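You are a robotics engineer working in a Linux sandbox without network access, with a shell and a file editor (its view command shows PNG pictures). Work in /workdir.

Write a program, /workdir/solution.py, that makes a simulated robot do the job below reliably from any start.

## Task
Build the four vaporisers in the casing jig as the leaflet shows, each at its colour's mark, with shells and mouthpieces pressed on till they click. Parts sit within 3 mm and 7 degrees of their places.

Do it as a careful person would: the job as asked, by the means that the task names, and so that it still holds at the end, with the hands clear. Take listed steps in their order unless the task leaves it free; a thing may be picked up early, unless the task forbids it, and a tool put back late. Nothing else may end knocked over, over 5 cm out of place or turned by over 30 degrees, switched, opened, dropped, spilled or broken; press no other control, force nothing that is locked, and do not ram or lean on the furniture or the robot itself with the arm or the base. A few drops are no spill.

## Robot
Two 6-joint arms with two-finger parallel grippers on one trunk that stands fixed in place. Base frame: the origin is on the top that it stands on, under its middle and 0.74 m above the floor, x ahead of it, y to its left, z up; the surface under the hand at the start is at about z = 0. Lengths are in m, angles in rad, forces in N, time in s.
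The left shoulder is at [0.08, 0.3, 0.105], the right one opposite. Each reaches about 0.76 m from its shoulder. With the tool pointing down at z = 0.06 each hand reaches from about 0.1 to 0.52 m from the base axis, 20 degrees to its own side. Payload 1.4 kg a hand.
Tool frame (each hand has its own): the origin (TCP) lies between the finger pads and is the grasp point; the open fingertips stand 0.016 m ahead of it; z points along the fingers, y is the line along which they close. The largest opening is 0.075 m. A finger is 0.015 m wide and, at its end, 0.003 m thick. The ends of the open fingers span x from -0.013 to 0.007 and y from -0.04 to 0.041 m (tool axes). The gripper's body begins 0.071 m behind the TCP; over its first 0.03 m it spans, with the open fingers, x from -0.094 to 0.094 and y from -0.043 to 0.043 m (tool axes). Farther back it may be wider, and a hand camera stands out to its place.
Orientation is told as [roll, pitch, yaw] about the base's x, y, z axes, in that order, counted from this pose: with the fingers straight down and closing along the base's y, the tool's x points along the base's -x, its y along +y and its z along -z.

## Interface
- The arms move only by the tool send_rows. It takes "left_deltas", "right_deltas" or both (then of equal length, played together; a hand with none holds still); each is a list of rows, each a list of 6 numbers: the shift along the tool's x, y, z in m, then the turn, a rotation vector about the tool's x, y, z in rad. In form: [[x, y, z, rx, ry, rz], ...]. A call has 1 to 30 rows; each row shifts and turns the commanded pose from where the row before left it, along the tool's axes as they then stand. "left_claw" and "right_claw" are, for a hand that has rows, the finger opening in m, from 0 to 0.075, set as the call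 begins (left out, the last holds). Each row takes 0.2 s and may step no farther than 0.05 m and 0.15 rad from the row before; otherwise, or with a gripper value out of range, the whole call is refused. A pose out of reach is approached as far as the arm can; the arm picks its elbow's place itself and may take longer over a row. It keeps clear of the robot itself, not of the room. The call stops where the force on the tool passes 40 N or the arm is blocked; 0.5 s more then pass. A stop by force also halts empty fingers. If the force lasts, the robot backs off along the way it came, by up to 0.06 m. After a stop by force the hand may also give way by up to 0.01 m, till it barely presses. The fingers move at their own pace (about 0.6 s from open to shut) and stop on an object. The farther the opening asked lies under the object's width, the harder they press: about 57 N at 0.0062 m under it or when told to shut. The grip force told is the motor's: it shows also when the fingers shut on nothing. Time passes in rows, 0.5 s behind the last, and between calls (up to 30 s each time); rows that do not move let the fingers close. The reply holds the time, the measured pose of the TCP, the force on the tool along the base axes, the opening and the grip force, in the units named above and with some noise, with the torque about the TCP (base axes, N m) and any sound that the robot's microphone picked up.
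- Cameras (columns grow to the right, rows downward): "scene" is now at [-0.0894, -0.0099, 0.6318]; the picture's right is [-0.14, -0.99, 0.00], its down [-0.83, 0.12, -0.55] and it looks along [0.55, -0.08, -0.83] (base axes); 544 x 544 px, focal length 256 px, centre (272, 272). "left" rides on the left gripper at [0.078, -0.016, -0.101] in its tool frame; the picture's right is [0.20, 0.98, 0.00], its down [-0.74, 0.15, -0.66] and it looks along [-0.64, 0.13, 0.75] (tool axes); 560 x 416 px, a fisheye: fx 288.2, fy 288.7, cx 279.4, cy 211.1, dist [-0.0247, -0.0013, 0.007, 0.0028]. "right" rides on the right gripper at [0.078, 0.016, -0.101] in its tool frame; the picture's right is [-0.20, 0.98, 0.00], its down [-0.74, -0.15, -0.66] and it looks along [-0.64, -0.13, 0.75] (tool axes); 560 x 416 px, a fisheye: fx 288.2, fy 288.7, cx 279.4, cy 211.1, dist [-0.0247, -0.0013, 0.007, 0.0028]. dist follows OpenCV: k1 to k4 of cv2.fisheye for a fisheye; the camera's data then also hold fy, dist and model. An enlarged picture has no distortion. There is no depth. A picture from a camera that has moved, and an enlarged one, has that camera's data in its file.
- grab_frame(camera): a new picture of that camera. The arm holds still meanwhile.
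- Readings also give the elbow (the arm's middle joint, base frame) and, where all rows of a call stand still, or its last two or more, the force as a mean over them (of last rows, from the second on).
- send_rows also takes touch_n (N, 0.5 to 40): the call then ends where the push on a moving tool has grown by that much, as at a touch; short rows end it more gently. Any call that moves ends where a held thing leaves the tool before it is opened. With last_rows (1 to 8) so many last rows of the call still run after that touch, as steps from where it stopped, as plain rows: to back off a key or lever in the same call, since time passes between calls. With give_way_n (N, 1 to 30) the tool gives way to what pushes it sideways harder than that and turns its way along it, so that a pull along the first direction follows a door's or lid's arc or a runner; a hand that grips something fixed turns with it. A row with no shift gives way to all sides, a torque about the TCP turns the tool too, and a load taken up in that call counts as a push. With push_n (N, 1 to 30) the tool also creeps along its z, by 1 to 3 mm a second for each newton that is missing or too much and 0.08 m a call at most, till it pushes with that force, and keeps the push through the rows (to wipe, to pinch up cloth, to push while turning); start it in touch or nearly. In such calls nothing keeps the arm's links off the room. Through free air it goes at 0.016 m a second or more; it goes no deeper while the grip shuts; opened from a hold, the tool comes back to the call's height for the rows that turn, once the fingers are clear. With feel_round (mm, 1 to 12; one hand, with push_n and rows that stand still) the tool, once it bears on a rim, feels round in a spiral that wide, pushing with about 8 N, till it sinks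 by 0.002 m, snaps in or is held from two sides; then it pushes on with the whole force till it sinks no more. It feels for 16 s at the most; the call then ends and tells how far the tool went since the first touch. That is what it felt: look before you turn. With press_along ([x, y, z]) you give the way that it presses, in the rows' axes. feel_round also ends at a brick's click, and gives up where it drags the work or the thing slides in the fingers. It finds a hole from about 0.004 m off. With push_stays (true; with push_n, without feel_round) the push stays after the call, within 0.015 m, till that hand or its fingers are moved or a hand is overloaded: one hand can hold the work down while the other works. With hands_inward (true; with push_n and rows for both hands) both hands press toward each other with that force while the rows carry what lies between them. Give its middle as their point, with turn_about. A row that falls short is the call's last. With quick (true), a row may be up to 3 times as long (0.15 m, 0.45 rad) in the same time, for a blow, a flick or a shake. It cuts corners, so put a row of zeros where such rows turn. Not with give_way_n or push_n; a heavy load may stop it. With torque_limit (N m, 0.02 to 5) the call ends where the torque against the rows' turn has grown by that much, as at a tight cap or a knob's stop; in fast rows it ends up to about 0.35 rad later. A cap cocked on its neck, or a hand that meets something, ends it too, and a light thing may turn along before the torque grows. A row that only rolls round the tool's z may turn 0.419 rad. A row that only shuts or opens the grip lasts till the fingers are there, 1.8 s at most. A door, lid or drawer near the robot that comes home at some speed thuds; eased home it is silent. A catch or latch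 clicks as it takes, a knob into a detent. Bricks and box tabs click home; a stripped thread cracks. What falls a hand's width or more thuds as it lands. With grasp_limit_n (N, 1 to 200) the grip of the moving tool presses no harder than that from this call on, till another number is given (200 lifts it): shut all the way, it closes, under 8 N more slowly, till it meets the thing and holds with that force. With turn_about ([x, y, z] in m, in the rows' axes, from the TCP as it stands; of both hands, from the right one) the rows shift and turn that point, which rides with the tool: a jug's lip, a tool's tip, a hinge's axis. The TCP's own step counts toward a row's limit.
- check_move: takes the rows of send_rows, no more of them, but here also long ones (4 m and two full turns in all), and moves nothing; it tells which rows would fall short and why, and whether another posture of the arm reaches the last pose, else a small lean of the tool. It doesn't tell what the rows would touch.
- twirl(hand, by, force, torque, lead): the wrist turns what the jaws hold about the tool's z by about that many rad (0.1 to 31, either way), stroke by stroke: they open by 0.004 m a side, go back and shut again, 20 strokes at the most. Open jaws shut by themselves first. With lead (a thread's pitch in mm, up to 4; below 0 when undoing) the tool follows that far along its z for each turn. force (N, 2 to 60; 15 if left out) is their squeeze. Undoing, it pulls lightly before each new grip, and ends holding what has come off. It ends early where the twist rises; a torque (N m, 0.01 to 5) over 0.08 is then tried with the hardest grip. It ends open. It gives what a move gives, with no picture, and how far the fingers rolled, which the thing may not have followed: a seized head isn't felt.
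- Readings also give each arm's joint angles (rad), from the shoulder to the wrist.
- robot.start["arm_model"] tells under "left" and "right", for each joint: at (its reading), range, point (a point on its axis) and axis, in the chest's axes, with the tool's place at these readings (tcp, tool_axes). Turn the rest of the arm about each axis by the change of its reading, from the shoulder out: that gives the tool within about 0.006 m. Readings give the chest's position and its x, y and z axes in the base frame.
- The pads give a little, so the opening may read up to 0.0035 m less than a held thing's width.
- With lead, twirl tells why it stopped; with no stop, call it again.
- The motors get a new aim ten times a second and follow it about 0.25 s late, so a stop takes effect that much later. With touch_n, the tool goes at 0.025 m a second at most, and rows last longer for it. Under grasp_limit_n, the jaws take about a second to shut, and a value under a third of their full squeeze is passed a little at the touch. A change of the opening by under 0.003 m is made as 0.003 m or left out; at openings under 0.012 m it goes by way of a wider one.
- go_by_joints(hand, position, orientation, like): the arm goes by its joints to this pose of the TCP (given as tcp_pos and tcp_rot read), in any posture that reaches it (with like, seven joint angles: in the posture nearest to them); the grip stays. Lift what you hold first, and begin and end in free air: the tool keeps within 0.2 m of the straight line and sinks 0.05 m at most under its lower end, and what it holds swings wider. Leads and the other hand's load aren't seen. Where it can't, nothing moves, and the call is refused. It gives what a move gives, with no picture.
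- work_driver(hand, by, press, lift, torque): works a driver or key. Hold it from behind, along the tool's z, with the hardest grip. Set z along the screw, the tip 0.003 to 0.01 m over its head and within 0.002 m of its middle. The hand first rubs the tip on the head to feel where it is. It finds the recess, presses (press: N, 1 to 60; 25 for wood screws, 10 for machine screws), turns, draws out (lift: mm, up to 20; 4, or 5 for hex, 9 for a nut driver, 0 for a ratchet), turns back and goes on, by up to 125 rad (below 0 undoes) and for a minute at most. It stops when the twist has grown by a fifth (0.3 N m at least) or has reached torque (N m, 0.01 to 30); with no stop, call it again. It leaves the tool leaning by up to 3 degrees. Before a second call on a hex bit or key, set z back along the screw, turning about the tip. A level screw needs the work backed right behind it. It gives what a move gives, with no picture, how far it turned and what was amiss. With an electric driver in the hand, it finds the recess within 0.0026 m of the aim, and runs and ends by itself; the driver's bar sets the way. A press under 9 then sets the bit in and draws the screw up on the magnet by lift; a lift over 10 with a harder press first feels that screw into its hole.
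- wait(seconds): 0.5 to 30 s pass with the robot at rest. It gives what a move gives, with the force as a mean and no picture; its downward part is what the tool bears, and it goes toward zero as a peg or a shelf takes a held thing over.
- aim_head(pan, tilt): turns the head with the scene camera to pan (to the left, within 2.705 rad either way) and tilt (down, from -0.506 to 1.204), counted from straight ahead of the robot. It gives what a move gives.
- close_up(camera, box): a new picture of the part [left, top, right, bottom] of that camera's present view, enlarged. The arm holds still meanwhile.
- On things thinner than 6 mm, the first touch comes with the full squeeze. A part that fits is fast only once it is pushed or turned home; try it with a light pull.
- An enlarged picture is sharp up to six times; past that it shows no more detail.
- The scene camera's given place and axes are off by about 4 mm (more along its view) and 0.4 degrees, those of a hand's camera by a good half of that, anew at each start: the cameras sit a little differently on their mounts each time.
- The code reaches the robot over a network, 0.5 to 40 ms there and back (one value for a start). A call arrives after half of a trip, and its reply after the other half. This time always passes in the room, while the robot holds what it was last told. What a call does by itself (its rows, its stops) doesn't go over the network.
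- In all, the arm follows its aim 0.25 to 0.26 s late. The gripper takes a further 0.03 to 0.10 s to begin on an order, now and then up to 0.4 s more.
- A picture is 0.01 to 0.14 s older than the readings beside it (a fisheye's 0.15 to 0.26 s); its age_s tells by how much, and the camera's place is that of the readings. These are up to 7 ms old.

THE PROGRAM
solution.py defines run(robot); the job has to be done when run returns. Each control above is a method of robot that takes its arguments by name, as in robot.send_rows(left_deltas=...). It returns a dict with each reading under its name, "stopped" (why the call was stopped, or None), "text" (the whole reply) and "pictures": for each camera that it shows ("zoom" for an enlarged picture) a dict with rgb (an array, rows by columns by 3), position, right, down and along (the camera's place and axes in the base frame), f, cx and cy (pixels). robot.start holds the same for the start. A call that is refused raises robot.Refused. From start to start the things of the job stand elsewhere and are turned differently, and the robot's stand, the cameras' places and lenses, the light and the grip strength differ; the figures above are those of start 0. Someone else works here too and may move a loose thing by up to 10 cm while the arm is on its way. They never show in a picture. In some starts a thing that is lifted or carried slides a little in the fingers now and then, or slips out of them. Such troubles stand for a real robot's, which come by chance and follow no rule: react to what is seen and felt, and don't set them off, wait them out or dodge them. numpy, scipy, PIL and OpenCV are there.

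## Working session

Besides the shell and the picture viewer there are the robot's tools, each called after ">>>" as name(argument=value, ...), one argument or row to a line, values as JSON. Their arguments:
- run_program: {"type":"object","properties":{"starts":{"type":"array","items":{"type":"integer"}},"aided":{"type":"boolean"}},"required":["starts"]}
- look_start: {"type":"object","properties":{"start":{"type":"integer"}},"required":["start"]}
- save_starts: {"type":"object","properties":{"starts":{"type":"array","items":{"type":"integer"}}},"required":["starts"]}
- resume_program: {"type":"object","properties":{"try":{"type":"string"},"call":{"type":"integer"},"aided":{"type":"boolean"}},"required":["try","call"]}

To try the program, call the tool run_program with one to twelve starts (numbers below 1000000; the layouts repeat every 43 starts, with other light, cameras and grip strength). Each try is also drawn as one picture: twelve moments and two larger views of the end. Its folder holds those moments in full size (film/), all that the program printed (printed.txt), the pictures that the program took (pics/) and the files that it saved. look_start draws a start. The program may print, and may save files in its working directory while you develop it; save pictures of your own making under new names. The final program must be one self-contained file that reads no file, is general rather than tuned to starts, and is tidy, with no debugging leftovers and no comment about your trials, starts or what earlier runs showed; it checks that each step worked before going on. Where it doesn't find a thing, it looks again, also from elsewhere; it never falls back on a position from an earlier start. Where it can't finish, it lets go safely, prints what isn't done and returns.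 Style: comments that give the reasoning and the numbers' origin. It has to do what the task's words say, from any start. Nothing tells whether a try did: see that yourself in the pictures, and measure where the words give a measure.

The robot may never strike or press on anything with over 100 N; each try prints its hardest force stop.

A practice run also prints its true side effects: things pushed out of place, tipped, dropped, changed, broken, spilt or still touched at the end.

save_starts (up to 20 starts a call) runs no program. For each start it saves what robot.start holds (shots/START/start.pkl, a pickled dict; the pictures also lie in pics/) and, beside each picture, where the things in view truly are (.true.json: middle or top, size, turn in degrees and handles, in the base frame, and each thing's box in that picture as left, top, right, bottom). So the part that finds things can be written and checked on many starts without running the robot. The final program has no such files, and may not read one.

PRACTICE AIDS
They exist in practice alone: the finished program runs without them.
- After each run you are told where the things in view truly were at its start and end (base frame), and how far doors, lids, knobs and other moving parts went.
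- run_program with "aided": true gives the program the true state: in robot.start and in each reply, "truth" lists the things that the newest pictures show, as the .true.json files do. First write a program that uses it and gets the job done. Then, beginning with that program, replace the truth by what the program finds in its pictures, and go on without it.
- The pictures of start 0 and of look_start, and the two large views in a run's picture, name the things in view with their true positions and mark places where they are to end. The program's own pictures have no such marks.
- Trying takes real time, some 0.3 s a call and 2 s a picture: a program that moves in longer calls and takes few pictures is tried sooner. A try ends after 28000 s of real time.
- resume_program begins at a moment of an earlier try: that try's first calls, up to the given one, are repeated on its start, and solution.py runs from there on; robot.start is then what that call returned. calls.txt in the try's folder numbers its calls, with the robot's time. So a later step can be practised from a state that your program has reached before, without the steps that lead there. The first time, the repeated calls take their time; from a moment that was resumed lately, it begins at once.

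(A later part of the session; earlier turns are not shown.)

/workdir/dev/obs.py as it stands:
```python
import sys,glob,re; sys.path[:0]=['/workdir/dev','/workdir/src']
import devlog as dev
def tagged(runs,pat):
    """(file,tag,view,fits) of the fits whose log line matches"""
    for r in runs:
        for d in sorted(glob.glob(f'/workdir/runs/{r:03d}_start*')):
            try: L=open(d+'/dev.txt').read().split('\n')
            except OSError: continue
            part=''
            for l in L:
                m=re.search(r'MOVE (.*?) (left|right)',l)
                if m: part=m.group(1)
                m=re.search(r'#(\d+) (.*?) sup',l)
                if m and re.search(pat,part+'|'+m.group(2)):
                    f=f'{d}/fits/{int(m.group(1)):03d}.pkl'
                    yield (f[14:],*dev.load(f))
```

```bash
cd /workdir && cat src/h_bench.py src/i_job.py
```

```text
from g_plan import *  # DEV


# ---------------------------------------------------------------------------
# The bench: what stands where, as the cameras last saw it.
# ---------------------------------------------------------------------------
class Nest:
    """A place in the jig, and the parts built in it so far."""

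    def __init__(self, jig, k, colour):
        self.T, self.colour, self.parts = jig.T @ shift((k - 1.5) * PITCH * MM, 0, PLATE * MM), colour, []

    def seat(self, kind):
        return self.T @ shift(z=kind.level)

    def upright(self, T):
        """The nest's own pose, shifted and turned on the plate to lie under pose T."""
        M = inv(self.T) @ T
        return self.T @ pose(rz(wrap(np.arctan2(M[1, 0], M[0, 0]), np.pi)), (*M[:2, 3], 0))


class Bench:
    def __init__(self, robot):
        self.robot, self.rng = robot, np.random.default_rng(0)
        self.arms = [Arm(robot, hand) for hand in ("left", "right")]
        self.parts, self.nests = new_parts(), []
        self.jig, self.furniture = None, []
        self.base = [Thing("pole", POLE_FOOT, shift(5 * MM))] + [
            Thing("plate", ARM_PLATE, shift(*arm.read_foot[:2, 3])) for arm in self.arms]
        self.out = None  # the arm that is not parked
        self.floor = 0.0  # the height that the hands keep above

    def things(self, without=None):
        """All that stands on the bench."""
        held = [arm.held for arm in self.arms]
        return [t for t in self.base + self.furniture + self.parts
                if t.T is not None and t is not without and t not in held]

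    def loose(self):
        built = [part for nest in self.nests for part in nest.parts]
        return [part for part in self.parts if part not in built]

    def space(self, arm):
        return Space(arm, self.arms[arm is self.arms[0]], self.things(), self.floor)

    # -- Getting about ----------------------------------------------------------

    def travel(self, arm, Q, opening=None):
        """Takes an arm to a posture through free air, after parking the other."""
        if self.out not in (None, arm):
            self.park()
        self.out = arm
        load = (arm.held.shape, arm.in_hand) if arm.held else None
        width = arm.read("gripper_width") if opening is None else max(opening, arm.opening)
        arm.follow(self.space(arm).route(arm.posture, Q, width, load, self.rng), opening)

    def go(self, arm, T, opening=None):
        Q = joints_for(arm.foot, T)
        if np.isnan(Q).any():
            raise Trouble(f"the {arm.hand} arm is too short")
        self.travel(arm, Q, opening)

    def park(self):
        if self.out:
            self.travel(self.out, PARKED)
            self.out = None

    def unfold(self):
        """From the start, both hands go straight up and back; nothing has been seen yet."""
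        for arm in self.arms:
            arm.learn_mount()
            Q = np.linspace(arm.posture, PARKED, 40)
            arm.follow(self.space(arm).timed(Q, np.full(len(Q), FAR)), 40 * MM)

    # -- The scene camera -------------------------------------------------------

    def overview(self, pan=0.0, tilt=1.05):
        """One sharp picture of the bench, put together from enlarged tiles; None without a jig in it."""
        self.robot.aim_head(pan=pan, tilt=tilt)
        frame = self.robot.grab_frame(camera="scene")["pictures"]["scene"]
        gains = white_balance(frame["rgb"][200:350, 200:350])
        coarse = View(frame, gains)
        jig = self.jig.T if self.jig else find_jig(coarse)
        if jig is None:
            return None
        corners = [(x, jig[1, 3] + y, 0) for x in (-0.05, 0.62) for y in (-0.5, 0.42)]
        uv = np.clip(coarse.pixels(np.array(corners)), 0, coarse.size - 1)
        low, high = uv.min(0) - (0, 12), uv.max(0)
        f = 1000  # gives about 1.3 px per mm at the bench
        zoom, tile = f / frame["f"], coarse.size[0] * frame["f"] / f
        centre = (np.array([frame["cx"], frame["cy"]]) - low) * zoom
        size = tuple(int(n) for n in (high - low) * zoom)
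        image, tiles = np.zeros((size[1], size[0], 3), np.uint8), [frame]
        counts = np.ceil((high - low) / (0.98 * tile)).astype(int)
        for u, v in itertools.product(*(np.linspace(a, max(a, b - tile), n) for a, b, n in zip(low, high, counts))):
            u, v = np.clip((u, v), 0, coarse.size - tile)
            box = [float(x) for x in (u, v, u + tile, v + tile)]
            tiles.append(self.robot.close_up(camera="scene", box=box)["pictures"]["zoom"])
        for picture in tiles:
            k = f / picture["f"]
            M = np.c_[k * np.eye(2), centre - 0.5 - k * (np.array([picture["cx"], picture["cy"]]) - 0.5)]
            cv2.warpAffine(picture["rgb"], M, size, image, cv2.INTER_LINEAR, cv2.BORDER_TRANSPARENT)
        view = View(dict(frame, rgb=image, f=f, cx=centre[0], cy=centre[1]), gains)
        # The jig lies level on the bench, which tells how the camera truly sits.
        prior = spread([6, 6, 12], 0.4, view.C[:3, :3]) + spread(0, [0, 0, 3])
        fit = locate(view, JIG, jig, prior, [p for p in self.parts if p.T is not None], 8 * MM)
        dev.say("jig support", fit.support)  # DEV
        if fit.support < 0.4:
            return None
        if self.jig is None:
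            P, ray = fit.world[:3, 3], fit.world[:3, 3] - view.C[:3, 3]
            self.jig = Thing("jig", JIG, pose(rz(np.arctan2(fit.world[1, 0], fit.world[0, 0])), P - ray * P[2] / ray[2]))
            self.nests = [Nest(self.jig, k, colour) for k, colour in enumerate(COLOURS)]
        view.C = self.jig.T @ inv(fit.T)
        return view

    def furnish(self, view):
        """Rack, leaflet and the next station's lid are sought where the station's plan has them,
        counted from the jig; the walls belong to the bench that the jig is screwed to."""
        self.furniture = [self.jig]
        for name, shape, place, play in (("rack", RACK, (0, 0.114), 15), ("leaflet", LEAFLET, (0, 0.218), 15),
                                         ("lid", LID, (-0.42, 0.045), 8)):
            fit = locate(view, shape, self.jig.T @ shift(*place), spread([play, play, 0.5], [0.1, 0.1, 3]), slack=2 * play * MM)
            dev.say(name, fit.support, dev.six(gap(self.jig.T @ shift(*place), fit.world)))  # DEV
            self.furniture.append(Thing(name, shape, fit.world))
        for size, place in (((100, 1400), (0.572, 0)), ((2000, 100), (0, 0.462)), ((420, 420), (-0.7, 0.18))):
            height = 900 if 100 in size else 150
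            self.furniture.append(Thing("wall", Shape([block(MIXED, 0, height, *size)], spacing=1), self.jig.T @ shift(*place)))

    def zone(self, P):
        """Whether a part of this job can be at P: between lid and wall, and not behind the leaflet."""
        x, y, _ = apply(inv(self.jig.T), P)
        return -0.37 < x < 0.52 and y < (0.225 if abs(x) < 0.21 else 0.4) and P[0] > -0.08

    def robot_screens(self):
        """The parked robot as it hides the bench from a camera."""
        screens = [self.base[0]]
        for arm in self.arms:
            screens.append(Thing("foot", ARM_FOOT, shift(*arm.read_foot[:2, 3])))
            screens.append(Thing("upper arm", UPPER_ARM, link_frames(arm.foot, arm.posture)[1]))
        return screens

    def search(self, view, distance, screens=()):
        flat = self.furniture[:3] + self.base[1:]
        search = Search(view, flat, self.robot_screens() + list(screens), self.zone, distance)
        found = search.run([p for p in self.parts if p.T is None], [p for p in self.parts if p.T is not None])
        for part in found:
            leaning = part.kind is CORE and part.T[2, 2] < 0.9
            part.doubt = spread([2.5, 2.5, 3 if leaning else 0.7], [4, 4, 5] if leaning else [1, 1, 5])
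            dev.say("found", part.name, (part.middle * 1e3).round(), "tilt", round(np.arccos(part.T[2, 2]) / DEG))  # DEV
        return found

    def survey(self):
        """Looks at the whole bench anew."""
        self.park()
        views = (self.overview(*aim) for aim in ((0, 1.05), (-0.3, 0.95), (0.3, 0.95)))
        view = next((view for view in views if view is not None), None)
        if view is None:
            raise Trouble("the jig is not to be seen")
        self.furnish(view)
        for part in self.loose():
            part.T = None
        self.search(view, 0.75)
        dev.scene(view, self.parts)  # DEV

    # -- The hand cameras -------------------------------------------------------

    def calibrate(self, arm):
        """Shows the arm the jig from the postures that teach it most."""
        self.floor = 0.095  # a core that was not seen may stand anywhere, also on the jig
        space = self.space(arm)
        choices = np.vstack([space.vantages(self.jig.T[:3, 3], (0.22, far), self.rng)[:40] for far in (0.29, 0.4)])
        good, mounted = 0, 0
        for _ in range(10):
            def worth(Q):
                read = arm.as_read(Q)
                slopes = arm.slopes(lambda errors: inv(arm.camera(errors, read)) @ self.jig.T)
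                far = norm(arm.camera(None, read)[:3, 3] - self.jig.T[:3, 3]) / 0.25
                return (np.linalg.slogdet(slopes @ arm.doubt @ slopes.T + arm.REST * far ** 2)[1] - 12 * np.log(far)
                        - 2 * norm((Q - arm.posture) * Space.REACH))
            if good == 5 or len(choices) == 0:
                break
            best = np.argmax([worth(Q) for Q in choices])
            self.travel(arm, choices[best], (40 * MM, 14 * MM)[min(mounted, 1)])
            choices = np.delete(choices, best, 0)
            if mounted < 2:
                mounted += arm.learn_mount()
            view = arm.look(apply(self.jig.T, JIG.corners) if good else None, 20 * MM)
            before = arm.camera()  # DEV
            fit = arm.find(view, JIG, self.jig.T, np.zeros((6, 6)), self.things(self.jig), trust=0.55)
            dev.fit(view, fit, "calibrate")  # DEV
            dev.say("   surprise %.1f" % fit.surprise, dev.six(gap(before, arm.camera())), "left", dev.six(gap(self.jig.T, fit.world)))  # DEV
            good += fit.support > 0.55 and fit.surprise < 5
        dev.say(arm.hand, dev.six(arm.errors[:6]), arm.errors[6:16] / DEG, dev.six(arm.errors[16:]))  # DEV
        self.floor = 0.0
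        if good < 3:
            raise Trouble(f"the {arm.hand} hand's camera does not find the jig")
from h_bench import *  # DEV


def carried(doubt, lever):
    """The covariance of a pose, for a point that is fixed to it at `lever`."""
    A = np.eye(6)
    A[:3, 3:] = -skew(lever)
    return A @ doubt @ A.T


class Job(Bench):
    def near(self, point, without=None):
        return [t for t in self.things(without) if t.shape.radius < 0.2 and norm(t.middle - point) < t.shape.radius + 0.12]

    def sight(self, arm, part):
        """Where this arm will meet a loose part."""
        view = arm.look(apply(part.T, part.shape.corners), 16 * MM)
        guesses = [part.T] if part.kind.symmetric else [part.T, part.T @ pose(rz(np.pi))]
        fits = [arm.find(view, part.shape, T, part.doubt, self.near(part.middle, part), trust=2) for T in guesses]
        k = np.argmax([f.sharpness for f in fits])
        fit = arm.find(view, part.shape, guesses[k], part.doubt, self.near(part.middle, part))
        dev.fit(view, fit, part.name)  # DEV
        dev.say("   sharp", [round(f.sharpness, 2) for f in fits], "surprise %.1f" % fit.surprise, dev.six(gap(guesses[k], fit.world)))  # DEV
        if fit.support < 0.55:
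            raise Trouble(f"the {part.name} is not where it was")
        part.T, part.doubt = fit.world, fit.doubt + spread(1, 0.5)
        return k == 0

    def feel_load(self, arm, view, others=(), loose=1.0):
        """Measures how the held part sits in the fingers. It can slide and swing between them."""
        part, M, back = arm.held, inv(arm.mount), inv(view.C)
        others = [(t.shape, back @ t.T) for t in others] + [(arm.screens()[0].shape, M)]

        def fit_from(in_hand, shifts, turns, slack):
            R = turn6(M[:3, :3])
            prior = R @ carried(spread(shifts, turns), in_hand[:3, 3] - TIP / 2 * UP) @ R.T
            return Fit(view, part.shape, M @ in_hand, prior, others, slack)

        fit = fit_from(arm.in_hand, np.array([1, 0.4, 1]) * loose, np.array([0.7, 2, 0.7]) * loose, 4 * MM)
        if fit.support < 0.72:
            swung = [shift(z=TIP / 2) @ pose(ry(a * DEG)) @ shift(z=-TIP / 2) @ arm.in_hand for a in (0, -15, 15, -35, 35)]
            fit = max([fit] + [fit_from(T, [5, 0.6, 5], [2, 10, 2], 12 * MM) for T in swung], key=lambda f: f.sharpness)
        dev.say("   in hand", dev.six(gap(arm.in_hand, arm.mount @ fit.T)))  # DEV
        if fit.support > 0.5:
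            arm.in_hand = arm.mount @ fit.T
        return fit

    def check_load(self, arm):
        view = arm.look(apply(arm.tool @ arm.in_hand, arm.held.shape.corners), 14 * MM)
        fit = self.feel_load(arm, view, self.near(apply(arm.tool, [0, 0, 0])), 1.5)
        dev.fit(view, fit, "held")  # DEV
        return fit.support > 0.5

    def take(self, move):
        arm, part = move.arm, move.part
        self.go(arm, part.T @ move.G @ shift(z=-BACK), move.opening)
        for _ in range(3):
            if not self.sight(arm, part):
                return False
            tool = part.T @ move.G
            off = gap(arm.tool, tool @ shift(z=-BACK))
            if norm(off[:3]) < 6 * MM and norm(off[3:]) < 8 * DEG:
                break
            arm.line(tool @ shift(z=-BACK), rest=1)
        arm.line(tool @ shift(z=-0.8 * BACK), tool @ shift(z=-2 * MM), step=8 * MM)
        arm.settle(tool, 0.7 * MM)
        in_hand = inv(arm.tool) @ part.T
        dev.say("   closing", dev.six(gap(inv(move.G), in_hand)), arm.force)  # DEV
        arm.stay(opening=0.0, grasp_limit_n=part.kind.squeeze)
        dev.say("   width", arm.read("gripper_width") / MM, move.width / MM, arm.read("grasp_force"), arm.force)  # DEV
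        # The jaws have centred the part and squared it up between them.
        off = gap(inv(move.G) @ shift(z=move.height), in_hand @ shift(z=move.height)) * [1, 0, 1, 0, 1, 0]
        arm.held, arm.in_hand = part, nudge(inv(move.G) @ shift(z=move.height), off) @ shift(z=-move.height)
        arm.line(shift(z=LIFT) @ arm.tool, step=8 * MM, rest=1)
        self.check_load(arm)
        return True

    def let_go(self, move):
        arm = move.arm
        arm.stay(opening=move.release)
        move.part.T = arm.tool @ arm.in_hand
        arm.held = None
        arm.line(arm.tool @ shift(z=-BACK), step=8 * MM, rest=1)

    def set_down(self, move):
        arm, part = move.arm, move.part
        self.go(arm, shift(z=LIFT) @ move.target @ inv(arm.in_hand))
        self.check_load(arm)
        dev.checkpoint("over place " + part.name, self, move)  # DEV
        over = shift(z=3 * MM) @ move.target @ inv(arm.in_hand)
        arm.line(over, step=8 * MM)
        arm.settle(over, 1.5 * MM)
        arm.sink(arm.tool, np.arange(2, 15, 1.5) * MM, 2.5)
        dev.versus(arm, 'touch')  # DEV
        arm.ease()
        self.let_go(move)
        part.T, part.doubt = move.rest, spread([2.5, 2.5, 0.7], [1, 1, 4])
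        view = arm.look(apply(part.T, part.shape.corners), 30 * MM)
        fit = arm.find(view, part.shape, part.T, part.doubt, self.near(part.middle, part))
        dev.fit(view, fit, "rests")  # DEV
        dev.say("   rests", dev.six(gap(part.T, fit.world)), dev.truth(part.name))  # DEV

    def view_nest(self, arm, nest, points):
        """A picture with the jig in it, which tells where the camera truly is. Returns it with the
        move from true poses to the poses that this arm has to go to for them."""
        view = arm.look(np.vstack([points, nest.T[:3, 3]]), 42 * MM)
        fit = arm.find(view, JIG, self.jig.T, np.zeros((6, 6)), self.things(self.jig))
        view.jig_fit = fit  # DEV
        dev.say("   jig", dev.six(gap(self.jig.T, fit.world)), "sd", dev.six(np.sqrt(np.diag(fit.doubt))))  # DEV
        local = fit.world @ inv(self.jig.T)
        view.C = inv(local) @ view.C
        return view, local

    def measure(self, arm, view, local, part, T, doubt):
        """Fits a part that stands in the jig; doubt is in its own axes."""
        screens = [Thing(t.name, t.shape, inv(local) @ t.T) for t in arm.screens()]
        R = turn6(T[:3, :3])
        return locate(view, part.shape, T, R @ doubt @ R.T + spread(0.25, 0.15), self.near(T[:3, 3], part) + screens, 4 * MM)

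    def aim(self, move, nest):
        """Looks at the held part and at what it goes onto. Returns where this arm has to
        bring the part for it to go in, and where it will then sit."""
        arm, kind = move.arm, move.part.kind
        view, local = self.view_nest(arm, nest, apply(arm.tool @ arm.in_hand, move.part.shape.corners))
        held = self.feel_load(arm, view, self.near(nest.T[:3, 3]))
        fits = [view.jig_fit, held]  # DEV
        turned = inv(nest.seat(kind)) @ move.target  # it may go in either way round
        mouth = seat = nest.T
        if nest.parts:
            base = nest.parts[min(len(nest.parts), 3) - 1]
            fit = self.measure(arm, view, local, base, base.T, base.doubt)
            fits.append(fit)  # DEV
            dev.say("   base", dev.six(gap(base.T, fit.world)))  # DEV
            T = fit.world if fit.support > 0.55 else base.T
            mouth = seat = nest.upright(T @ shift(z=kind.level + kind.rise - base.kind.level))
            if kind is SHELL:  # the core may lean, but the shell ends on the cap
                seat = nest.upright(nest.parts[0].T)
        dev.fit(view, fits, "aim")  # DEV
        return local @ mouth @ shift(z=kind.level + kind.rise) @ turned, local @ seat @ shift(z=kind.level) @ turned

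    def enter(self, move, nest):
        """Brings the held part down to its seat; returns the seat."""
        arm, kind = move.arm, move.part.kind
        mouth, seat = self.aim(move, nest)
        for attempt in range(20):
            arm.line(shift(z=4 * MM) @ mouth @ inv(arm.in_hand), step=6 * MM, rest=1)
            mouth, seat = self.aim(move, nest)
            over = shift(z=2 * MM) @ mouth @ dev.offset(kind) @ inv(arm.in_hand)
            arm.line(over)
            arm.settle(over)
            dev.say("   settled", dev.six(gap(mouth, arm.tool @ arm.in_hand)), arm.force)  # DEV
            met = arm.sink(over, np.array([3, 4.5, 6, 7.5]) * MM)
            height = gap(seat, arm.tool @ arm.in_hand)[2]
            dev.say("   entry", met, "%.1f" % ((height - kind.rise) / MM), dev.own(mouth, arm.tool @ arm.in_hand), arm.force)  # DEV
            if dev.probing(kind, met):  # DEV
                arm.ease()  # DEV
                arm.line(shift(z=kind.rise + 4 * MM - height) @ arm.tool, step=3 * MM)  # DEV
                continue  # DEV
            if not met or height < kind.rise - 2.5 * MM:
                return seat
            arm.ease()
        raise Trouble(f"the {move.part.name} does not go in")

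    def build_in(self, move, nest):
        arm, part, kind = move.arm, move.part, move.part.kind
        self.go(arm, shift(z=kind.rise + HOVER) @ move.target @ inv(arm.in_hand))
        dev.checkpoint("hover " + part.name, self, move, nest)  # DEV
        self.finish(move, nest)

    def finish(self, move, nest):
        arm, part, kind = move.arm, move.part, move.part.kind
        seat = self.enter(move, nest)
        height = gap(seat, arm.tool @ arm.in_hand)[2]
        if kind is SHELL:
            here = shift(z=height) @ seat @ inv(arm.in_hand)
            arm.line(shift(z=10 * MM - height) @ here, step=5 * MM, touch_n=12)
            height = gap(seat, arm.tool @ arm.in_hand)[2]
        met = arm.force[2] > 3.5 or arm.sink(arm.tool, np.arange(2 * MM, height + 4.4 * MM, 2 * MM))
        dev.say("   lowered", met, dev.own(seat, arm.tool @ arm.in_hand), arm.force)  # DEV
        arm.sounds = []
        for _ in range(10 if kind in (SHELL, MOUTHPIECE) else 0):
            why = arm.bear(seat[:3, 3], 4)
            dev.say("   press", dev.own(seat, arm.tool @ arm.in_hand), arm.force.round(1), arm.sounds)  # DEV
            if why or "snap" in arm.sounds or arm.force[2] > 30:
                break
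        arm.ease()
        dev.say("   eased", dev.own(seat, arm.tool @ arm.in_hand), arm.force.round())  # DEV
        self.let_go(move)
        view, local = self.view_nest(arm, nest, apply(move.target, part.shape.corners))
        T = move.target if kind is CAP else nest.upright(nest.parts[0].T) @ inv(nest.T) @ move.target
        fit = self.measure(arm, view, local, part, T, spread([1.2, 1.2, 1], [2, 2, 2.5] if kind is CORE else [0.7, 0.7, 2.5]))
        dev.fit(view, [view.jig_fit, fit], "built")  # DEV
        dev.say("   built", dev.own(move.target, fit.world), dev.truth(part.name))  # DEV
        part.T, part.doubt = fit.world, spread([0.4, 0.4, 0.2], [0.8, 0.8, 0.8] if kind is CORE else [0.3, 0.3, 0.8])
        nest.parts.append(part)
        dev.checkpoint("built " + part.name, self)  # DEV

    def next_move(self, kind, nests):
        options = []
        for nest in nests if kind.coloured else nests[:1]:
            for part in self.loose():
                if part.kind is kind and part.T is not None and part.paint in (nest.colour, WHITE):
                    move = Planner(self.arms, self.things(), part).to_seat(nest.seat(kind))
                    options.append((move.cost + 0.3 * (move.arm is not self.out), move, nest))
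        return min(options, key=lambda option: option[0])[1:]

    def work(self):
        self.unfold()
        self.survey()
        for arm in self.arms:
            self.calibrate(arm)
        dev.checkpoint("calibrated", self)  # DEV
        self.build_all()

    def build_all(self):
        for step, kind in enumerate(STEPS):
            while nests := [nest for nest in dev.choose(self) if len(nest.parts) == step]:
                move, nest = self.next_move(kind, nests)
                if np.isinf(move.cost):
                    raise Trouble(f"no grip on the {move.part.name}")
                dev.say("MOVE", move.part.name, move.arm.hand, "cost %.1f width %.0f height %.0f lean %.0f" % (move.cost, move.width / MM, move.height / MM, np.arccos(-move.G[2, 2]) / DEG), "final" if move.rest is None else "via")  # DEV
                if self.take(move):
                    self.build_in(move, nest) if move.rest is None else self.set_down(move)
        self.park()


def run(robot):
    job = Job(robot)
    try:
        job.work()
    except Trouble as trouble:
        dev.say("TROUBLE", trouble)  # DEV
        print(trouble)
```

```bash
cd /workdir; cat dev/stub.py dev/cfg.py; ls dev runs hist; cat /tmp/t.py | head -60
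```

```text
import sys; sys.path[:0]=['/workdir/src','/workdir/dev']
import traceback, devlog as dev, i_job
def run(robot):
    robot=dev.begin(robot)
    try:
        if dev.CFG.get('RESUME'): __import__(dev.CFG['EXPERIMENT']).run(*dev.resume())
        elif dev.CFG.get('EXPERIMENT'): __import__(dev.CFG['EXPERIMENT']).run(robot)
        else: i_job.run(robot)
    except dev.OverTime: dev.say('OVER TIME'); print('over time')
    except Exception: dev.say(traceback.format_exc()); print(traceback.format_exc()[-600:])
LIMIT=700; EXPERIMENT='exp_mouth'; VERSUS=1
dev:
__pycache__
calfit.py
cfg.py
detfeat.py
dettest.py
ed.py
exp.py
exp_go.py
exp_lean.py
exp_mouth.py
exp_servo.py
exp_stiff.py
fits.py
hyst.py
jigfit.py
kin.py
lashfit.py
lashfit2.py
mkobs.py
models.py
mos.py
obs.py
partfit.py
plantest.py
refit.py
scn.py
servo.py
shapefit.py
stub.py
viz.py

hist:
src_1240

runs:
001_start0
003_start0
004_start0
004_start1
004_start10
004_start11
004_start12
004_start13
004_start14
004_start2
004_start3
004_start5
004_start6
004_start7
005_start0
006_start0
006_start10
006_start11
006_start6
007_start0
007_start1
007_start2
007_start3
008_start0
008_start10
008_start11
008_start6
009_start0
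009_start10
009_start11
009_start2
010_start0
010_start2
011_start0
011_start10
011_start11
011_start2
012_start2
013_start2
014_start0
014_start10
014_start11
014_start2
015_start0
015_start1
015_start3
015_start5
import sys; sys.path[:0]=['/workdir/dev','/workdir/src']
from obs import *
from viz import *
def blue(view,shape,T,others):
    P=apply(T,shape.corners); uv=view.project(P); lo,hi=uv.min(0),uv.max(0)
    g=np.stack(np.meshgrid(*np.linspace(lo,hi,50).T),-1); rays=view.rays(g.reshape(-1,2))
    d,piece=shape.hit(T,rays); drawn=np.isfinite(d)&(shape.paints[piece]==BLUE)
    free=np.ones(len(d),bool)
    for o,To in others: free&=~(o.hit(To,rays)[0]<np.minimum(d,norm(P.mean(0))))
    seen=paints_of(view.sample(g)).reshape(-1,9)[:,BLUE]*free; drawn=drawn&free
    return 2*(seen*drawn).sum()/(seen.sum()+drawn.sum()+10),drawn.sum()
ims=[]
for f,tag,view,fits in tagged([11,14],r'core\|(core|held|built)'):
    F=fits[-1]; v,S,g,prior,oth,slack=F.args
    A=Fit(v,S,g,prior,oth,slack); B=Fit(v,S,g@pose(rz(np.pi)),prior,oth,slack)
    print(f,tag,'sharp %.2f %.2f'%(A.sharpness,B.sharpness),'blue %.2f %d | %.2f %d'%(*blue(v,S,A.T,oth),*blue(v,S,B.T,oth)))
    if tag=='core': ims.append(show(v,[(S,A.T,oth)]))
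sheet(ims[:12],4,size=400)
```

```bash
cd /workdir && cp -r src hist/src_1400 && grep -h -B7 "PROBE shell" runs/014_start0/dev.txt | cut -c1-150 | head -60; grep -h "PROBE shell" runs/014_*/dev.txt | cut -c1-80
```

```text
 236  375    #40 aim sup 0.99 n 388 sup 0.98 n 234 sup 0.81 n 80
 238  379    settled (-0.1 -0.1 2.1)mm (0.0 0.3 -0.0)deg [-0.8  1.6 -0.2]
 240  380       sink 3.0 (-0.5 0.6 -2.7)mm (0.2 0.4 -0.1)deg [ 1.3 -0.8  0.2]
 241  381       sink 4.5 (-0.1 0.8 -4.3)mm (0.1 0.4 -0.1)deg [-0.6  0.4 -0.4]
 242  382       sink 6.0 (-0.1 0.5 -5.2)mm (0.1 0.3 -0.0)deg [-0.7 -0.8  0.8]
 242  384       sink 7.5 (-0.2 0.9 -6.8)mm (0.2 0.4 -0.1)deg [ 0.7 -0.1  0.3]
 242  384    entry False -4.8 (1.1 0.6 -4.8)mm (0.4 -0.2 -0.1)deg [ 0.7 -0.1  0.3]
 242  384    PROBE shell (0, 0) in
--
 245  389    #41 aim sup 0.98 n 382 sup 0.97 n 236 sup 0.80 n 99
 248  392    settled (-0.3 2.3 2.1)mm (0.0 -0.0 0.1)deg [-0.6  0.3  0.5]
 249  393       sink 3.0 (0.1 -0.5 -0.7)mm (-0.1 -0.1 0.0)deg [ 0.  -1.1 -0.1]
 250  394       sink 4.5 (0.0 -0.0 -1.8)mm (0.0 -0.0 0.1)deg [-0.9 -0.6 -0.3]
 250  395       sink 6.0 (0.3 0.0 -4.1)mm (0.1 -0.0 0.1)deg [1.2 0.  0.7]
 251  397       sink 7.5 (0.5 -0.9 -4.8)mm (0.0 -0.1 0.0)deg [-1.3  1.  -0.6]
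 251  397    entry False -2.8 (1.1 -0.6 -2.8)mm (-0.1 -0.0 0.0)deg [-1.3  1.  -0.6]
 251  397    PROBE shell (2, 0) in
--
 254  402    #42 aim sup 0.99 n 382 sup 0.97 n 234 sup 0.81 n 87
 257  406    settled (0.2 -2.2 3.0)mm (0.0 -0.1 0.1)deg [-1.9  2.5 -1.1]
 258  407       sink 3.0 (-0.7 -0.0 -2.6)mm (0.2 0.1 0.0)deg [ 0.7 -0.9  1.1]
 259  408       sink 4.5 (-0.4 0.3 -3.9)mm (0.2 0.1 0.0)deg [ 1.  -0.8  0.8]
 260  409       sink 6.0 (-1.0 -0.2 -5.5)mm (0.2 0.1 0.0)deg [ 0.7 -1.4  1. ]
 261  411       sink 7.5 (-1.0 0.1 -6.7)mm (0.2 0.1 0.0)deg [ 1.3 -1.3  0.6]
 261  411    entry False -4.7 (-1.7 1.1 -4.7)mm (0.1 -0.2 0.0)deg [ 1.3 -1.3  0.6]
 261  411    PROBE shell (-2, 0) in
--
 264  416    #43 aim sup 0.98 n 378 sup 0.96 n 237 sup 0.78 n 91
 266  419    settled (-1.7 0.6 2.5)mm (0.2 0.1 0.1)deg [-0.4  1.4 -1.4]
 268  421       sink 3.0 (-0.4 -0.1 -2.4)mm (0.4 0.1 0.1)deg [ 0.6 -1.   0.3]
 268  422       sink 4.5 (0.5 0.1 -4.2)mm (0.4 0.1 0.1)deg [ 0.  -0.2  0.6]
 269  423       sink 6.0 (0.1 0.0 -5.6)mm (0.4 0.2 0.0)deg [ 0.9 -0.7  1.1]
 270  424       sink 7.5 (0.4 0.1 -7.3)mm (0.3 0.2 0.1)deg [ 0.  -0.9  0.7]
 270  424    entry False -5.3 (0.5 1.3 -5.3)mm (0.2 -0.3 0.1)deg [ 0.  -0.9  0.7]
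 270  424    PROBE shell (0, 1.5) in
--
 273  429    #44 aim sup 0.99 n 389 sup 0.98 n 236 sup 0.82 n 98
 276  433    settled (1.5 -0.3 2.8)mm (-0.1 -0.4 -0.2)deg [-0.5  1.  -1.1]
 278  434       sink 3.0 (-0.8 -0.6 -2.3)mm (-0.1 -0.3 -0.2)deg [ 1.7 -2.7  1. ]
 278  435       sink 4.5 (-0.8 -0.4 -4.0)mm (0.0 -0.3 -0.2)deg [0.6 0.2 0.2]
 279  436       sink 6.0 (-1.5 -0.3 -6.0)mm (0.2 -0.2 -0.2)deg [ 1.3 -0.5 -0.5]
 280  437       sink 7.5 (-1.1 -0.6 -6.1)mm (0.0 -0.3 -0.2)deg [-0.8  1.3 -0.5]
 280  437    entry False -4.1 (-0.6 -0.7 -4.1)mm (-0.3 -0.0 -0.2)deg [-0.8  1.3 -0.5]
 280  437    PROBE shell (0, -1.5) in
 242  384    PROBE shell (0, 0) in
 251  397    PROBE shell (2, 0) in
 261  411    PROBE shell (-2, 0) in
 270  424    PROBE shell (0, 1.5) in
 280  437    PROBE shell (0, -1.5) in
 274  417    PROBE shell (0, 0) in
 283  430    PROBE shell (2, 0) in
 293  443    PROBE shell (-2, 0) in
 302  454    PROBE shell (0, 1.5) in
 312  468    PROBE shell (0, -1.5) in
 262  420    PROBE shell (0, 0) in
 272  433    PROBE shell (2, 0) in
 282  447    PROBE shell (-2, 0) in
 292  460    PROBE shell (0, 1.5) in
 302  473    PROBE shell (0, -1.5) in
```

```bash
cd /workdir && grep -B8 -A3 "left the tool" runs/01*/dev.txt | cut -c1-220 | head -50; cat dev/exp_go.py dev/plantest.py dev/ed.py dev/fits.py
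```

```text
runs/011_start2/dev.txt- 237  380    press 24 (21.2 -0.5 49.1)mm (-1.5 -3.8 0.7)deg [ 3.5 -1.1 17.3] 0.0227 []
runs/011_start2/dev.txt- 239  382    press 28 (20.2 -2.9 45.2)mm (-1.6 -3.9 0.5)deg [ 3.7 -0.2 25.2] 0.0227 []
runs/011_start2/dev.txt- 241  384    press 32 (19.4 -2.3 41.5)mm (-2.1 -3.4 0.6)deg [ 2.8 -1.3 27.3] 0.0227 []
runs/011_start2/dev.txt- 243  388    eased (22.9 0.7 50.5)mm (-0.4 -4.8 0.5)deg [ 4. -1. 11.]
runs/011_start2/dev.txt- 246  391    #50 built sup 0.24 n 218
runs/011_start2/dev.txt- 246  391    built (-2.2 -0.1 -2.8)mm (-1.2 0.1 -0.2)deg [('red shell', [0.476, 0.147, 0.037], 0, -116.0), ('yellow shell', [0.185, 0.252, 0.012], 90, -143.0)]
runs/011_start2/dev.txt- 246  391    CK 176 built blue shell
runs/011_start2/dev.txt- 246  397 MOVE top seal right cost 2.3 width 9 height 10 lean 8 final
runs/011_start2/dev.txt: 252  404    ! stopped in row 4 (right hand): the held thing left the tool; the commanded pose is now the measured one
runs/011_start2/dev.txt: 252  404 TROUBLE the right arm stopped on its way: stopped in row 4 (right hand): the held thing left the tool; the commanded pose is now the measured one
--
runs/014_start11/dev.txt- 431  684    CK 385 built top seal
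runs/014_start11/dev.txt- 431  688 MOVE red mouthpiece right cost 7.2 width 38 height 9 lean 120 via
runs/014_start11/dev.txt- 442  706    #66 red mouthpiece sup 0.91 n 242
runs/014_start11/dev.txt- 442  706    sharp [0.79] surprise 2.5 (1.2 0.1 -1.4)mm (0.0 -1.1 0.9)deg
runs/014_start11/dev.txt- 446  712    closing (-0.7 -0.4 -0.5)mm (0.0 -0.0 -0.0)deg [ 0.  -0.5  2.3]
runs/014_start11/dev.txt- 447  714    width 36.7 38.0 58.8 [-1.18 -0.99  0.93]
runs/014_start11/dev.txt- 449  720    in hand (-1.0 -0.3 -0.9)mm (0.0 -0.3 0.4)deg
runs/014_start11/dev.txt- 449  720    #67 held sup 0.81 n 229
runs/014_start11/dev.txt: 455  733    ! stopped in row 17 (right hand): the held thing left the tool; the commanded pose is now the measured one
runs/014_start11/dev.txt: 455  733 TROUBLE the right arm stopped on its way: stopped in row 17 (right hand): the held thing left the tool; the commanded pose is now the measured one
--
runs/015_start5/dev.txt- 118  192    rests (1.8 -0.0 -0.4)mm (-1.0 0.6 -0.9)deg [('red mouthpiece', [0.148, -0.495, 0.015], 0, 90.0)]
runs/015_start5/dev.txt- 118  195 MOVE yellow mouthpiece right cost 5.9 width 38 height 9 lean 114 tilt 111
runs/015_start5/dev.txt- 128  206    #23 yellow mouthpiece sup 0.93 n 242
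runs/015_start5/dev.txt- 128  206    sharp [0.85] surprise 1.5 (-1.1 -1.1 -0.5)mm (-1.0 0.5 0.2)deg
runs/015_start5/dev.txt- 130  208    closing (-0.1 -0.2 0.0)mm (0.0 -0.1 -0.0)deg [-1.7  0.1 -0.2]
runs/015_start5/dev.txt- 131  209    width 36.6 38.0 53.5 [-1.6   0.86  0.8 ]
runs/015_start5/dev.txt- 132  212    in hand (-1.0 -0.3 0.1)mm (-0.1 0.2 -0.4)deg
runs/015_start5/dev.txt- 132  212    #24 held sup 0.90 n 226
runs/015_start5/dev.txt: 138  219    ! stopped in row 22 (right hand): the held thing left the tool; the commanded pose is now the measured one
runs/015_start5/dev.txt: 138  219 TROUBLE the right arm stopped on its way: stopped in row 22 (right hand): the held thing left the tool; the commanded pose is now the measured one
runs/015_start5/dev.txt- 138  220 DONE blue mouthpiece 0.2821717033788929
runs/015_start5/dev.txt- 138  222 MOVE purple mouthpiece right cost 4.4 width 38 height 9 lean 72 tilt 24
runs/015_start5/dev.txt- 146  231    #25 purple mouthpiece sup 0.91 n 291
from i_job import *
def run(job,*_):
    job.build_all()
import sys; sys.path.insert(0,'/workdir/src')
from g_plan import *
import pickle,time
np.set_printoptions(precision=2,suppress=True,linewidth=200)
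class R: start=pickle.load(open('/workdir/shots/0/start.pkl','rb'))
arms=[Arm(R,h) for h in ('left','right')]
def fixtures(J,rack):
    return [Thing('jig',JIG,J),Thing('rack',RACK,rack),Thing('leaflet',LEAFLET,J@shift(0,0.212)),Thing('lid',LID,J@shift(-.42,.045)),
     Thing('wall',Shape([block(MIXED,0,900,100,1400)],spacing=1),J@shift(0.57,0)),Thing('wall',Shape([block(MIXED,0,900,1800,100)],spacing=1),J@shift(0,0.46)),
     Thing('pole',Shape([block(MIXED,0,45,110,110,54)],spacing=1),shift(0.005))]
for k in STEPS: t=time.time(); print(k.name,len(grips_of(k).G),round(time.time()-t,2),end='; ')
print()
for s in [int(a) for a in sys.argv[1:]]:
    lay=pickle.load(open(f'/tmp/lay{s}.pkl','rb')); J=lay['J']; parts=new_parts()
    for p,T in zip(parts,lay['parts']): p.T=T
    fx=fixtures(J,lay['rack']); print('start',s,J[:2,3]); t=time.time()
    for kind in STEPS:
        out=[]
        for n,p in enumerate([p for p in parts if p.kind is kind]):
            seat=J@shift((n-1.5)*PITCH*MM,0,PLATE*MM+kind.level)
            txt=''
            for _ in range(4):
                if p.T is None: txt='none'; break
                m=Planner(arms,fx+[q for q in parts if q.T is not None],p).to_seat(seat)
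                if np.isinf(m.cost): txt+=' FAIL%s t%.0f'%(p.middle[:2],np.arccos(p.T[2,2])/DEG); break
                txt+='%s%.1f w%.0f a%.0f'%(m.arm.hand[0],m.cost,m.width/MM,np.arccos(-m.G[2,2])/DEG)
                if m.rest is None: break
                txt+='>t%.0f>'%(np.arccos(np.clip(m.target[2,2],-1,1))/DEG); p.T=m.rest
            p.T=seat; out.append(txt)
        print('  ',kind.name[:5],' | '.join(out))
    print('   time %.0f'%(time.time()-t))
def sub(f,a,b):
    f=f if '/' in f else '/workdir/src/'+f+'.py'
    s=open(f).read(); assert s.count(a)==1,(f,a[:80],s.count(a)); open(f,'w').write(s.replace(a,b))
def cut(f,a,b,new):
    """replace from the start of a up to (not including) b"""
    f=f if '/' in f else '/workdir/src/'+f+'.py'
    s=open(f).read(); assert s.count(a)==1,(f,a[:80],s.count(a)); i=s.index(a); j=s.index(b,i+1) if b else len(s); open(f,'w').write(s[:i]+new+s[j:])
import sys,glob; sys.path.insert(0,'/workdir/dev')
from viz import sheet,cv2
# fits.py run start n1 n2 ... [-c cols] [-s size]
a=sys.argv[1:]; cols=4; size=400
if '-c' in a: i=a.index('-c'); cols=int(a[i+1]); del a[i:i+2]
if '-s' in a: i=a.index('-s'); size=int(a[i+1]); del a[i:i+2]
d=f'/workdir/runs/{int(a[0]):03d}_start{a[1]}'; ims=[]
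for t in a[2:]:
    if ':' in t: s,t=t.split(':'); d=f'/workdir/runs/{int(a[0]):03d}_start{s}'
    lo,hi=(t.split('-')*2)[:2] if '-' not in t else t.split('-')
    ims+=[cv2.imread(f'{d}/fits/{k:03d}.jpg') for k in range(int(lo),int(hi)+1)]
sheet([i for i in ims if i is not None],cols,size=size)
```

```bash
cd /workdir
grep -h -E "^ *[0-9]+ +[0-9]+ +#[0-9]+ (red|yellow|blue|purple|core|top).* sup" runs/01[1-5]*/dev.txt | sed -E 's/.*#[0-9]+ (red |yellow |blue |purple )?//' | awk '{k=$1; s=$(NF-2); a[k]=a[k]" "s} END{for(k in a) print k, a[k]}'
echo held; grep -h -E "#[0-9]+ held sup" runs/01[45]*/dev.txt | awk '{printf "%s ", $(NF-2)}'; echo; echo built; grep -h -A1 -E "#[0-9]+ built sup" runs/014*/dev.txt | cut -c1-130 | grep -v '^--' | paste - - | awk '{$1=$2=$3=$4="";print}' | cut -c1-150
cat dev/obs.py dev/viz.py
```

```text
core  0.85 0.88 0.83 0.84 0.85 0.87 0.88 0.83
end  0.92 0.92 0.78 0.81 0.90 0.89 0.91 0.91 0.92 0.80 0.78 0.90 0.86
mouthpiece  0.91 0.90 0.95 0.13 0.90 0.89 0.87 0.87 0.91 0.90 0.91 0.94 0.94 0.08 0.91 0.91 0.93 0.94 0.92 0.93 0.95 0.93 0.91 0.83 0.95 0.89 0.83 0.89 0.94 0.88 0.92 0.95 0.93 0.91
shell  0.99 0.94 0.94 0.77 0.94 0.93 0.92 0.97 0.80 0.89 1.00 0.96 0.96 0.94 0.84 0.95 0.97 0.99
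top  0.88 0.93 0.92 0.91 0.91 0.91 0.92
held
0.91 0.80 0.97 0.60 0.92 0.94 0.85 0.84 0.99 0.75 0.96 0.55 0.92 0.85 0.79 0.95 0.88 0.88 0.54 0.81 0.86 0.90 0.89 0.93 0.92 0.93 0.93 0.90 0.86 0.88 0.86 0.87 0.90 0.93 0.94 0.87 0.92 0.84 0.83 0.88 0.86 0.90 0.91 0.90 0.86 0.91 0.90 0.91 0.89 0.90 0.88 0.92 
built
    sup 1.00 n 419 sup 0.88 n 222 121 201 built (-0.2 -0.0 -1.0)mm (-0.2 -0.5 0.3)deg [('yellow end cap', [0.253, -0.029, 0.015], 0, -90.0)]
    sup 0.98 n 405 sup 0.64 n 239 214 344 built (0.6 -0.6 0.7)mm (0.2 -0.4 -0.1)deg [('padded core', [0.332, 0.035, 0.028], 67, -4.0), ('padded core',
    sup 0.97 n 352 sup 0.95 n 298 307 473 built (-0.3 -0.4 -1.1)mm (-0.1 -0.4 0.3)deg [('yellow shell', [0.253, -0.029, 0.053], 0, -90.0)]
    sup 0.99 n 363 sup 0.28 n 102 388 593 built (1.8 -0.5 -2.1)mm (0.2 -0.0 1.4)deg [('top seal', [0.137, 0.041, 0.007], 0, 33.0), ('top seal', [0.333
    sup 1.00 n 217 sup 0.68 n 225 133 219 built (0.0 0.1 0.1)mm (0.3 -0.1 -1.0)deg [('purple end cap', [0.303, -0.053, 0.015], 0, -91.0)]
    sup 0.98 n 225 sup 0.82 n 224 218 342 built (-0.3 0.2 0.5)mm (0.4 -0.5 0.1)deg [('padded core', [0.303, -0.053, 0.049], 0, -89.0), ('padded core',
    sup 0.98 n 258 sup 0.80 n 298 338 503 built (-0.0 0.0 -1.7)mm (0.1 0.7 -1.1)deg []
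    sup 0.91 n 118 sup 0.42 n 92 419 622 built (0.4 3.1 -0.1)mm (0.1 -0.6 -0.9)deg [('top seal', [0.309, 0.005, 0.017], 98, -58.0), ('top seal', [0.43
    sup 0.97 n 333 sup 0.86 n 231 504 734 built (-0.9 -0.3 -1.8)mm (-0.2 0.0 -1.6)deg []
    sup 0.95 n 413 sup 0.67 n 224 138 230 built (-0.4 -0.1 -0.0)mm (0.1 -0.6 0.4)deg [('red end cap', [0.253, 0.083, 0.015], 0, 90.0)]
    sup 0.94 n 344 sup 0.62 n 221 213 347 built (0.2 0.5 0.5)mm (0.5 -0.5 2.6)deg [('padded core', [0.253, 0.083, 0.049], 0, -87.0), ('padded core', [
    sup 0.94 n 374 sup 0.87 n 298 326 509 built (-0.0 0.2 -1.4)mm (-0.1 -0.6 0.1)deg [('red shell', [0.253, 0.083, 0.053], 0, 90.0)]
    sup 0.87 n 392 sup 0.06 n 105 431 684 built (-1.2 -0.6 -0.5)mm (0.0 -0.1 0.9)deg [('top seal', [0.097, 0.062, 0.007], 0, 79.0), ('top seal', [0.28
import sys,glob,re; sys.path[:0]=['/workdir/dev','/workdir/src']
import devlog as dev
def tagged(runs,pat):
    """(file,tag,view,fits) of the fits whose log line matches"""
    for r in runs:
        for d in sorted(glob.glob(f'/workdir/runs/{r:03d}_start*')):
            try: L=open(d+'/dev.txt').read().split('\n')
            except OSError: continue
            part=''
            for l in L:
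                m=re.search(r'MOVE (.*?) (left|right)',l)
                if m: part=m.group(1)
                m=re.search(r'#(\d+) (.*?) sup',l)
                if m and re.search(pat,part+'|'+m.group(2)):
                    f=f'{d}/fits/{int(m.group(1)):03d}.pkl'
                    yield (f[14:],*dev.load(f))
import sys; sys.path.insert(0,'/workdir/src')
from e_find import *
import pickle,glob,time
np.set_printoptions(precision=4,suppress=True,linewidth=200)
def show(view,items,scale=1,crop=None,gain=130):
    im=np.clip(view.image*gain,0,255).astype('u1')[...,::-1]
    im=cv2.resize(im,None,fx=scale,fy=scale,interpolation=cv2.INTER_CUBIC)
    for it in items:
        o=it if isinstance(it,Outline) else Outline(view,it[0],it[1],it[2] if len(it)>2 else (),most=600,plain=True)
        for (u,v),sg in zip(o.uv,o.sign):
            cv2.circle(im,(int((u+.5)*scale*16-8),int((v+.5)*scale*16-8)),12,(255,0,255) if sg else (255,255,0),-1,cv2.LINE_AA,4)
    if crop is not None: im=im[int(crop[1]*scale):int(crop[3]*scale),int(crop[0]*scale):int(crop[2]*scale)]
    return np.ascontiguousarray(im)
def sheet(ims,cols=3,out='/tmp/m.png',labels=None,size=None):
    if size: ims=[cv2.resize(i,None,fx=size/max(i.shape[:2]),fy=size/max(i.shape[:2]),interpolation=cv2.INTER_AREA) for i in ims]
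    h=max(i.shape[0] for i in ims);w=max(i.shape[1] for i in ims); rows=(len(ims)+cols-1)//cols
    W=np.zeros((h*rows,w*min(cols,len(ims)),3),'u1')
    for k,i in enumerate(ims):
        y,x=(k//cols)*h,(k%cols)*w; W[y:y+i.shape[0],x:x+i.shape[1]]=i
        if labels: cv2.putText(W,str(labels[k]),(x+4,y+16),0,0.5,(255,255,255),1,cv2.LINE_AA)
    cv2.imwrite(out,W)
def load(d): return pickle.load(open(glob.glob(f'/workdir/runs/{d}*/log.pkl')[0] if '/' not in d else d,'rb'))
def rectify(v,T,axis,at,lo,hi,ppm=12,gamma=0.6):
    """picture on the plane axis=at (mm) of a thing at camera pose T, with a mm grid"""
    o=[a for a in range(3) if a!=axis]
    a,b=np.meshgrid(np.arange(lo[0],hi[0],1/ppm),np.arange(hi[1],lo[1],-1/ppm))
    P=np.zeros(a.shape+(3,)); P[...,axis]=at; P[...,o[0]]=a; P[...,o[1]]=b
    im=np.clip(np.maximum(v.sample(v.project(apply(T,P*MM))),0)**gamma*190,0,255).astype('u1')[...,::-1].copy()
    for x in range(int(np.ceil(lo[0]/5))*5,int(hi[0])+1,5):
        for y in range(int(np.ceil(lo[1]/5))*5,int(hi[1])+1,5):
            cv2.drawMarker(im,(int((x-lo[0])*ppm),int((hi[1]-y)*ppm)),(0,255,255) if x*y==0 else (255,0,255),0,7)
    return im
import json
def pic(run,n):
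    f=glob.glob(f'/workdir/runs/{run}/pics/{n:03d}_*.png' if isinstance(n,int) else f'/workdir/runs/{run}/pics/{n}.png')[0]
    p=json.load(open(f[:-3]+'json')); p['rgb']=cv2.imread(f)[...,::-1].copy(); return p
```

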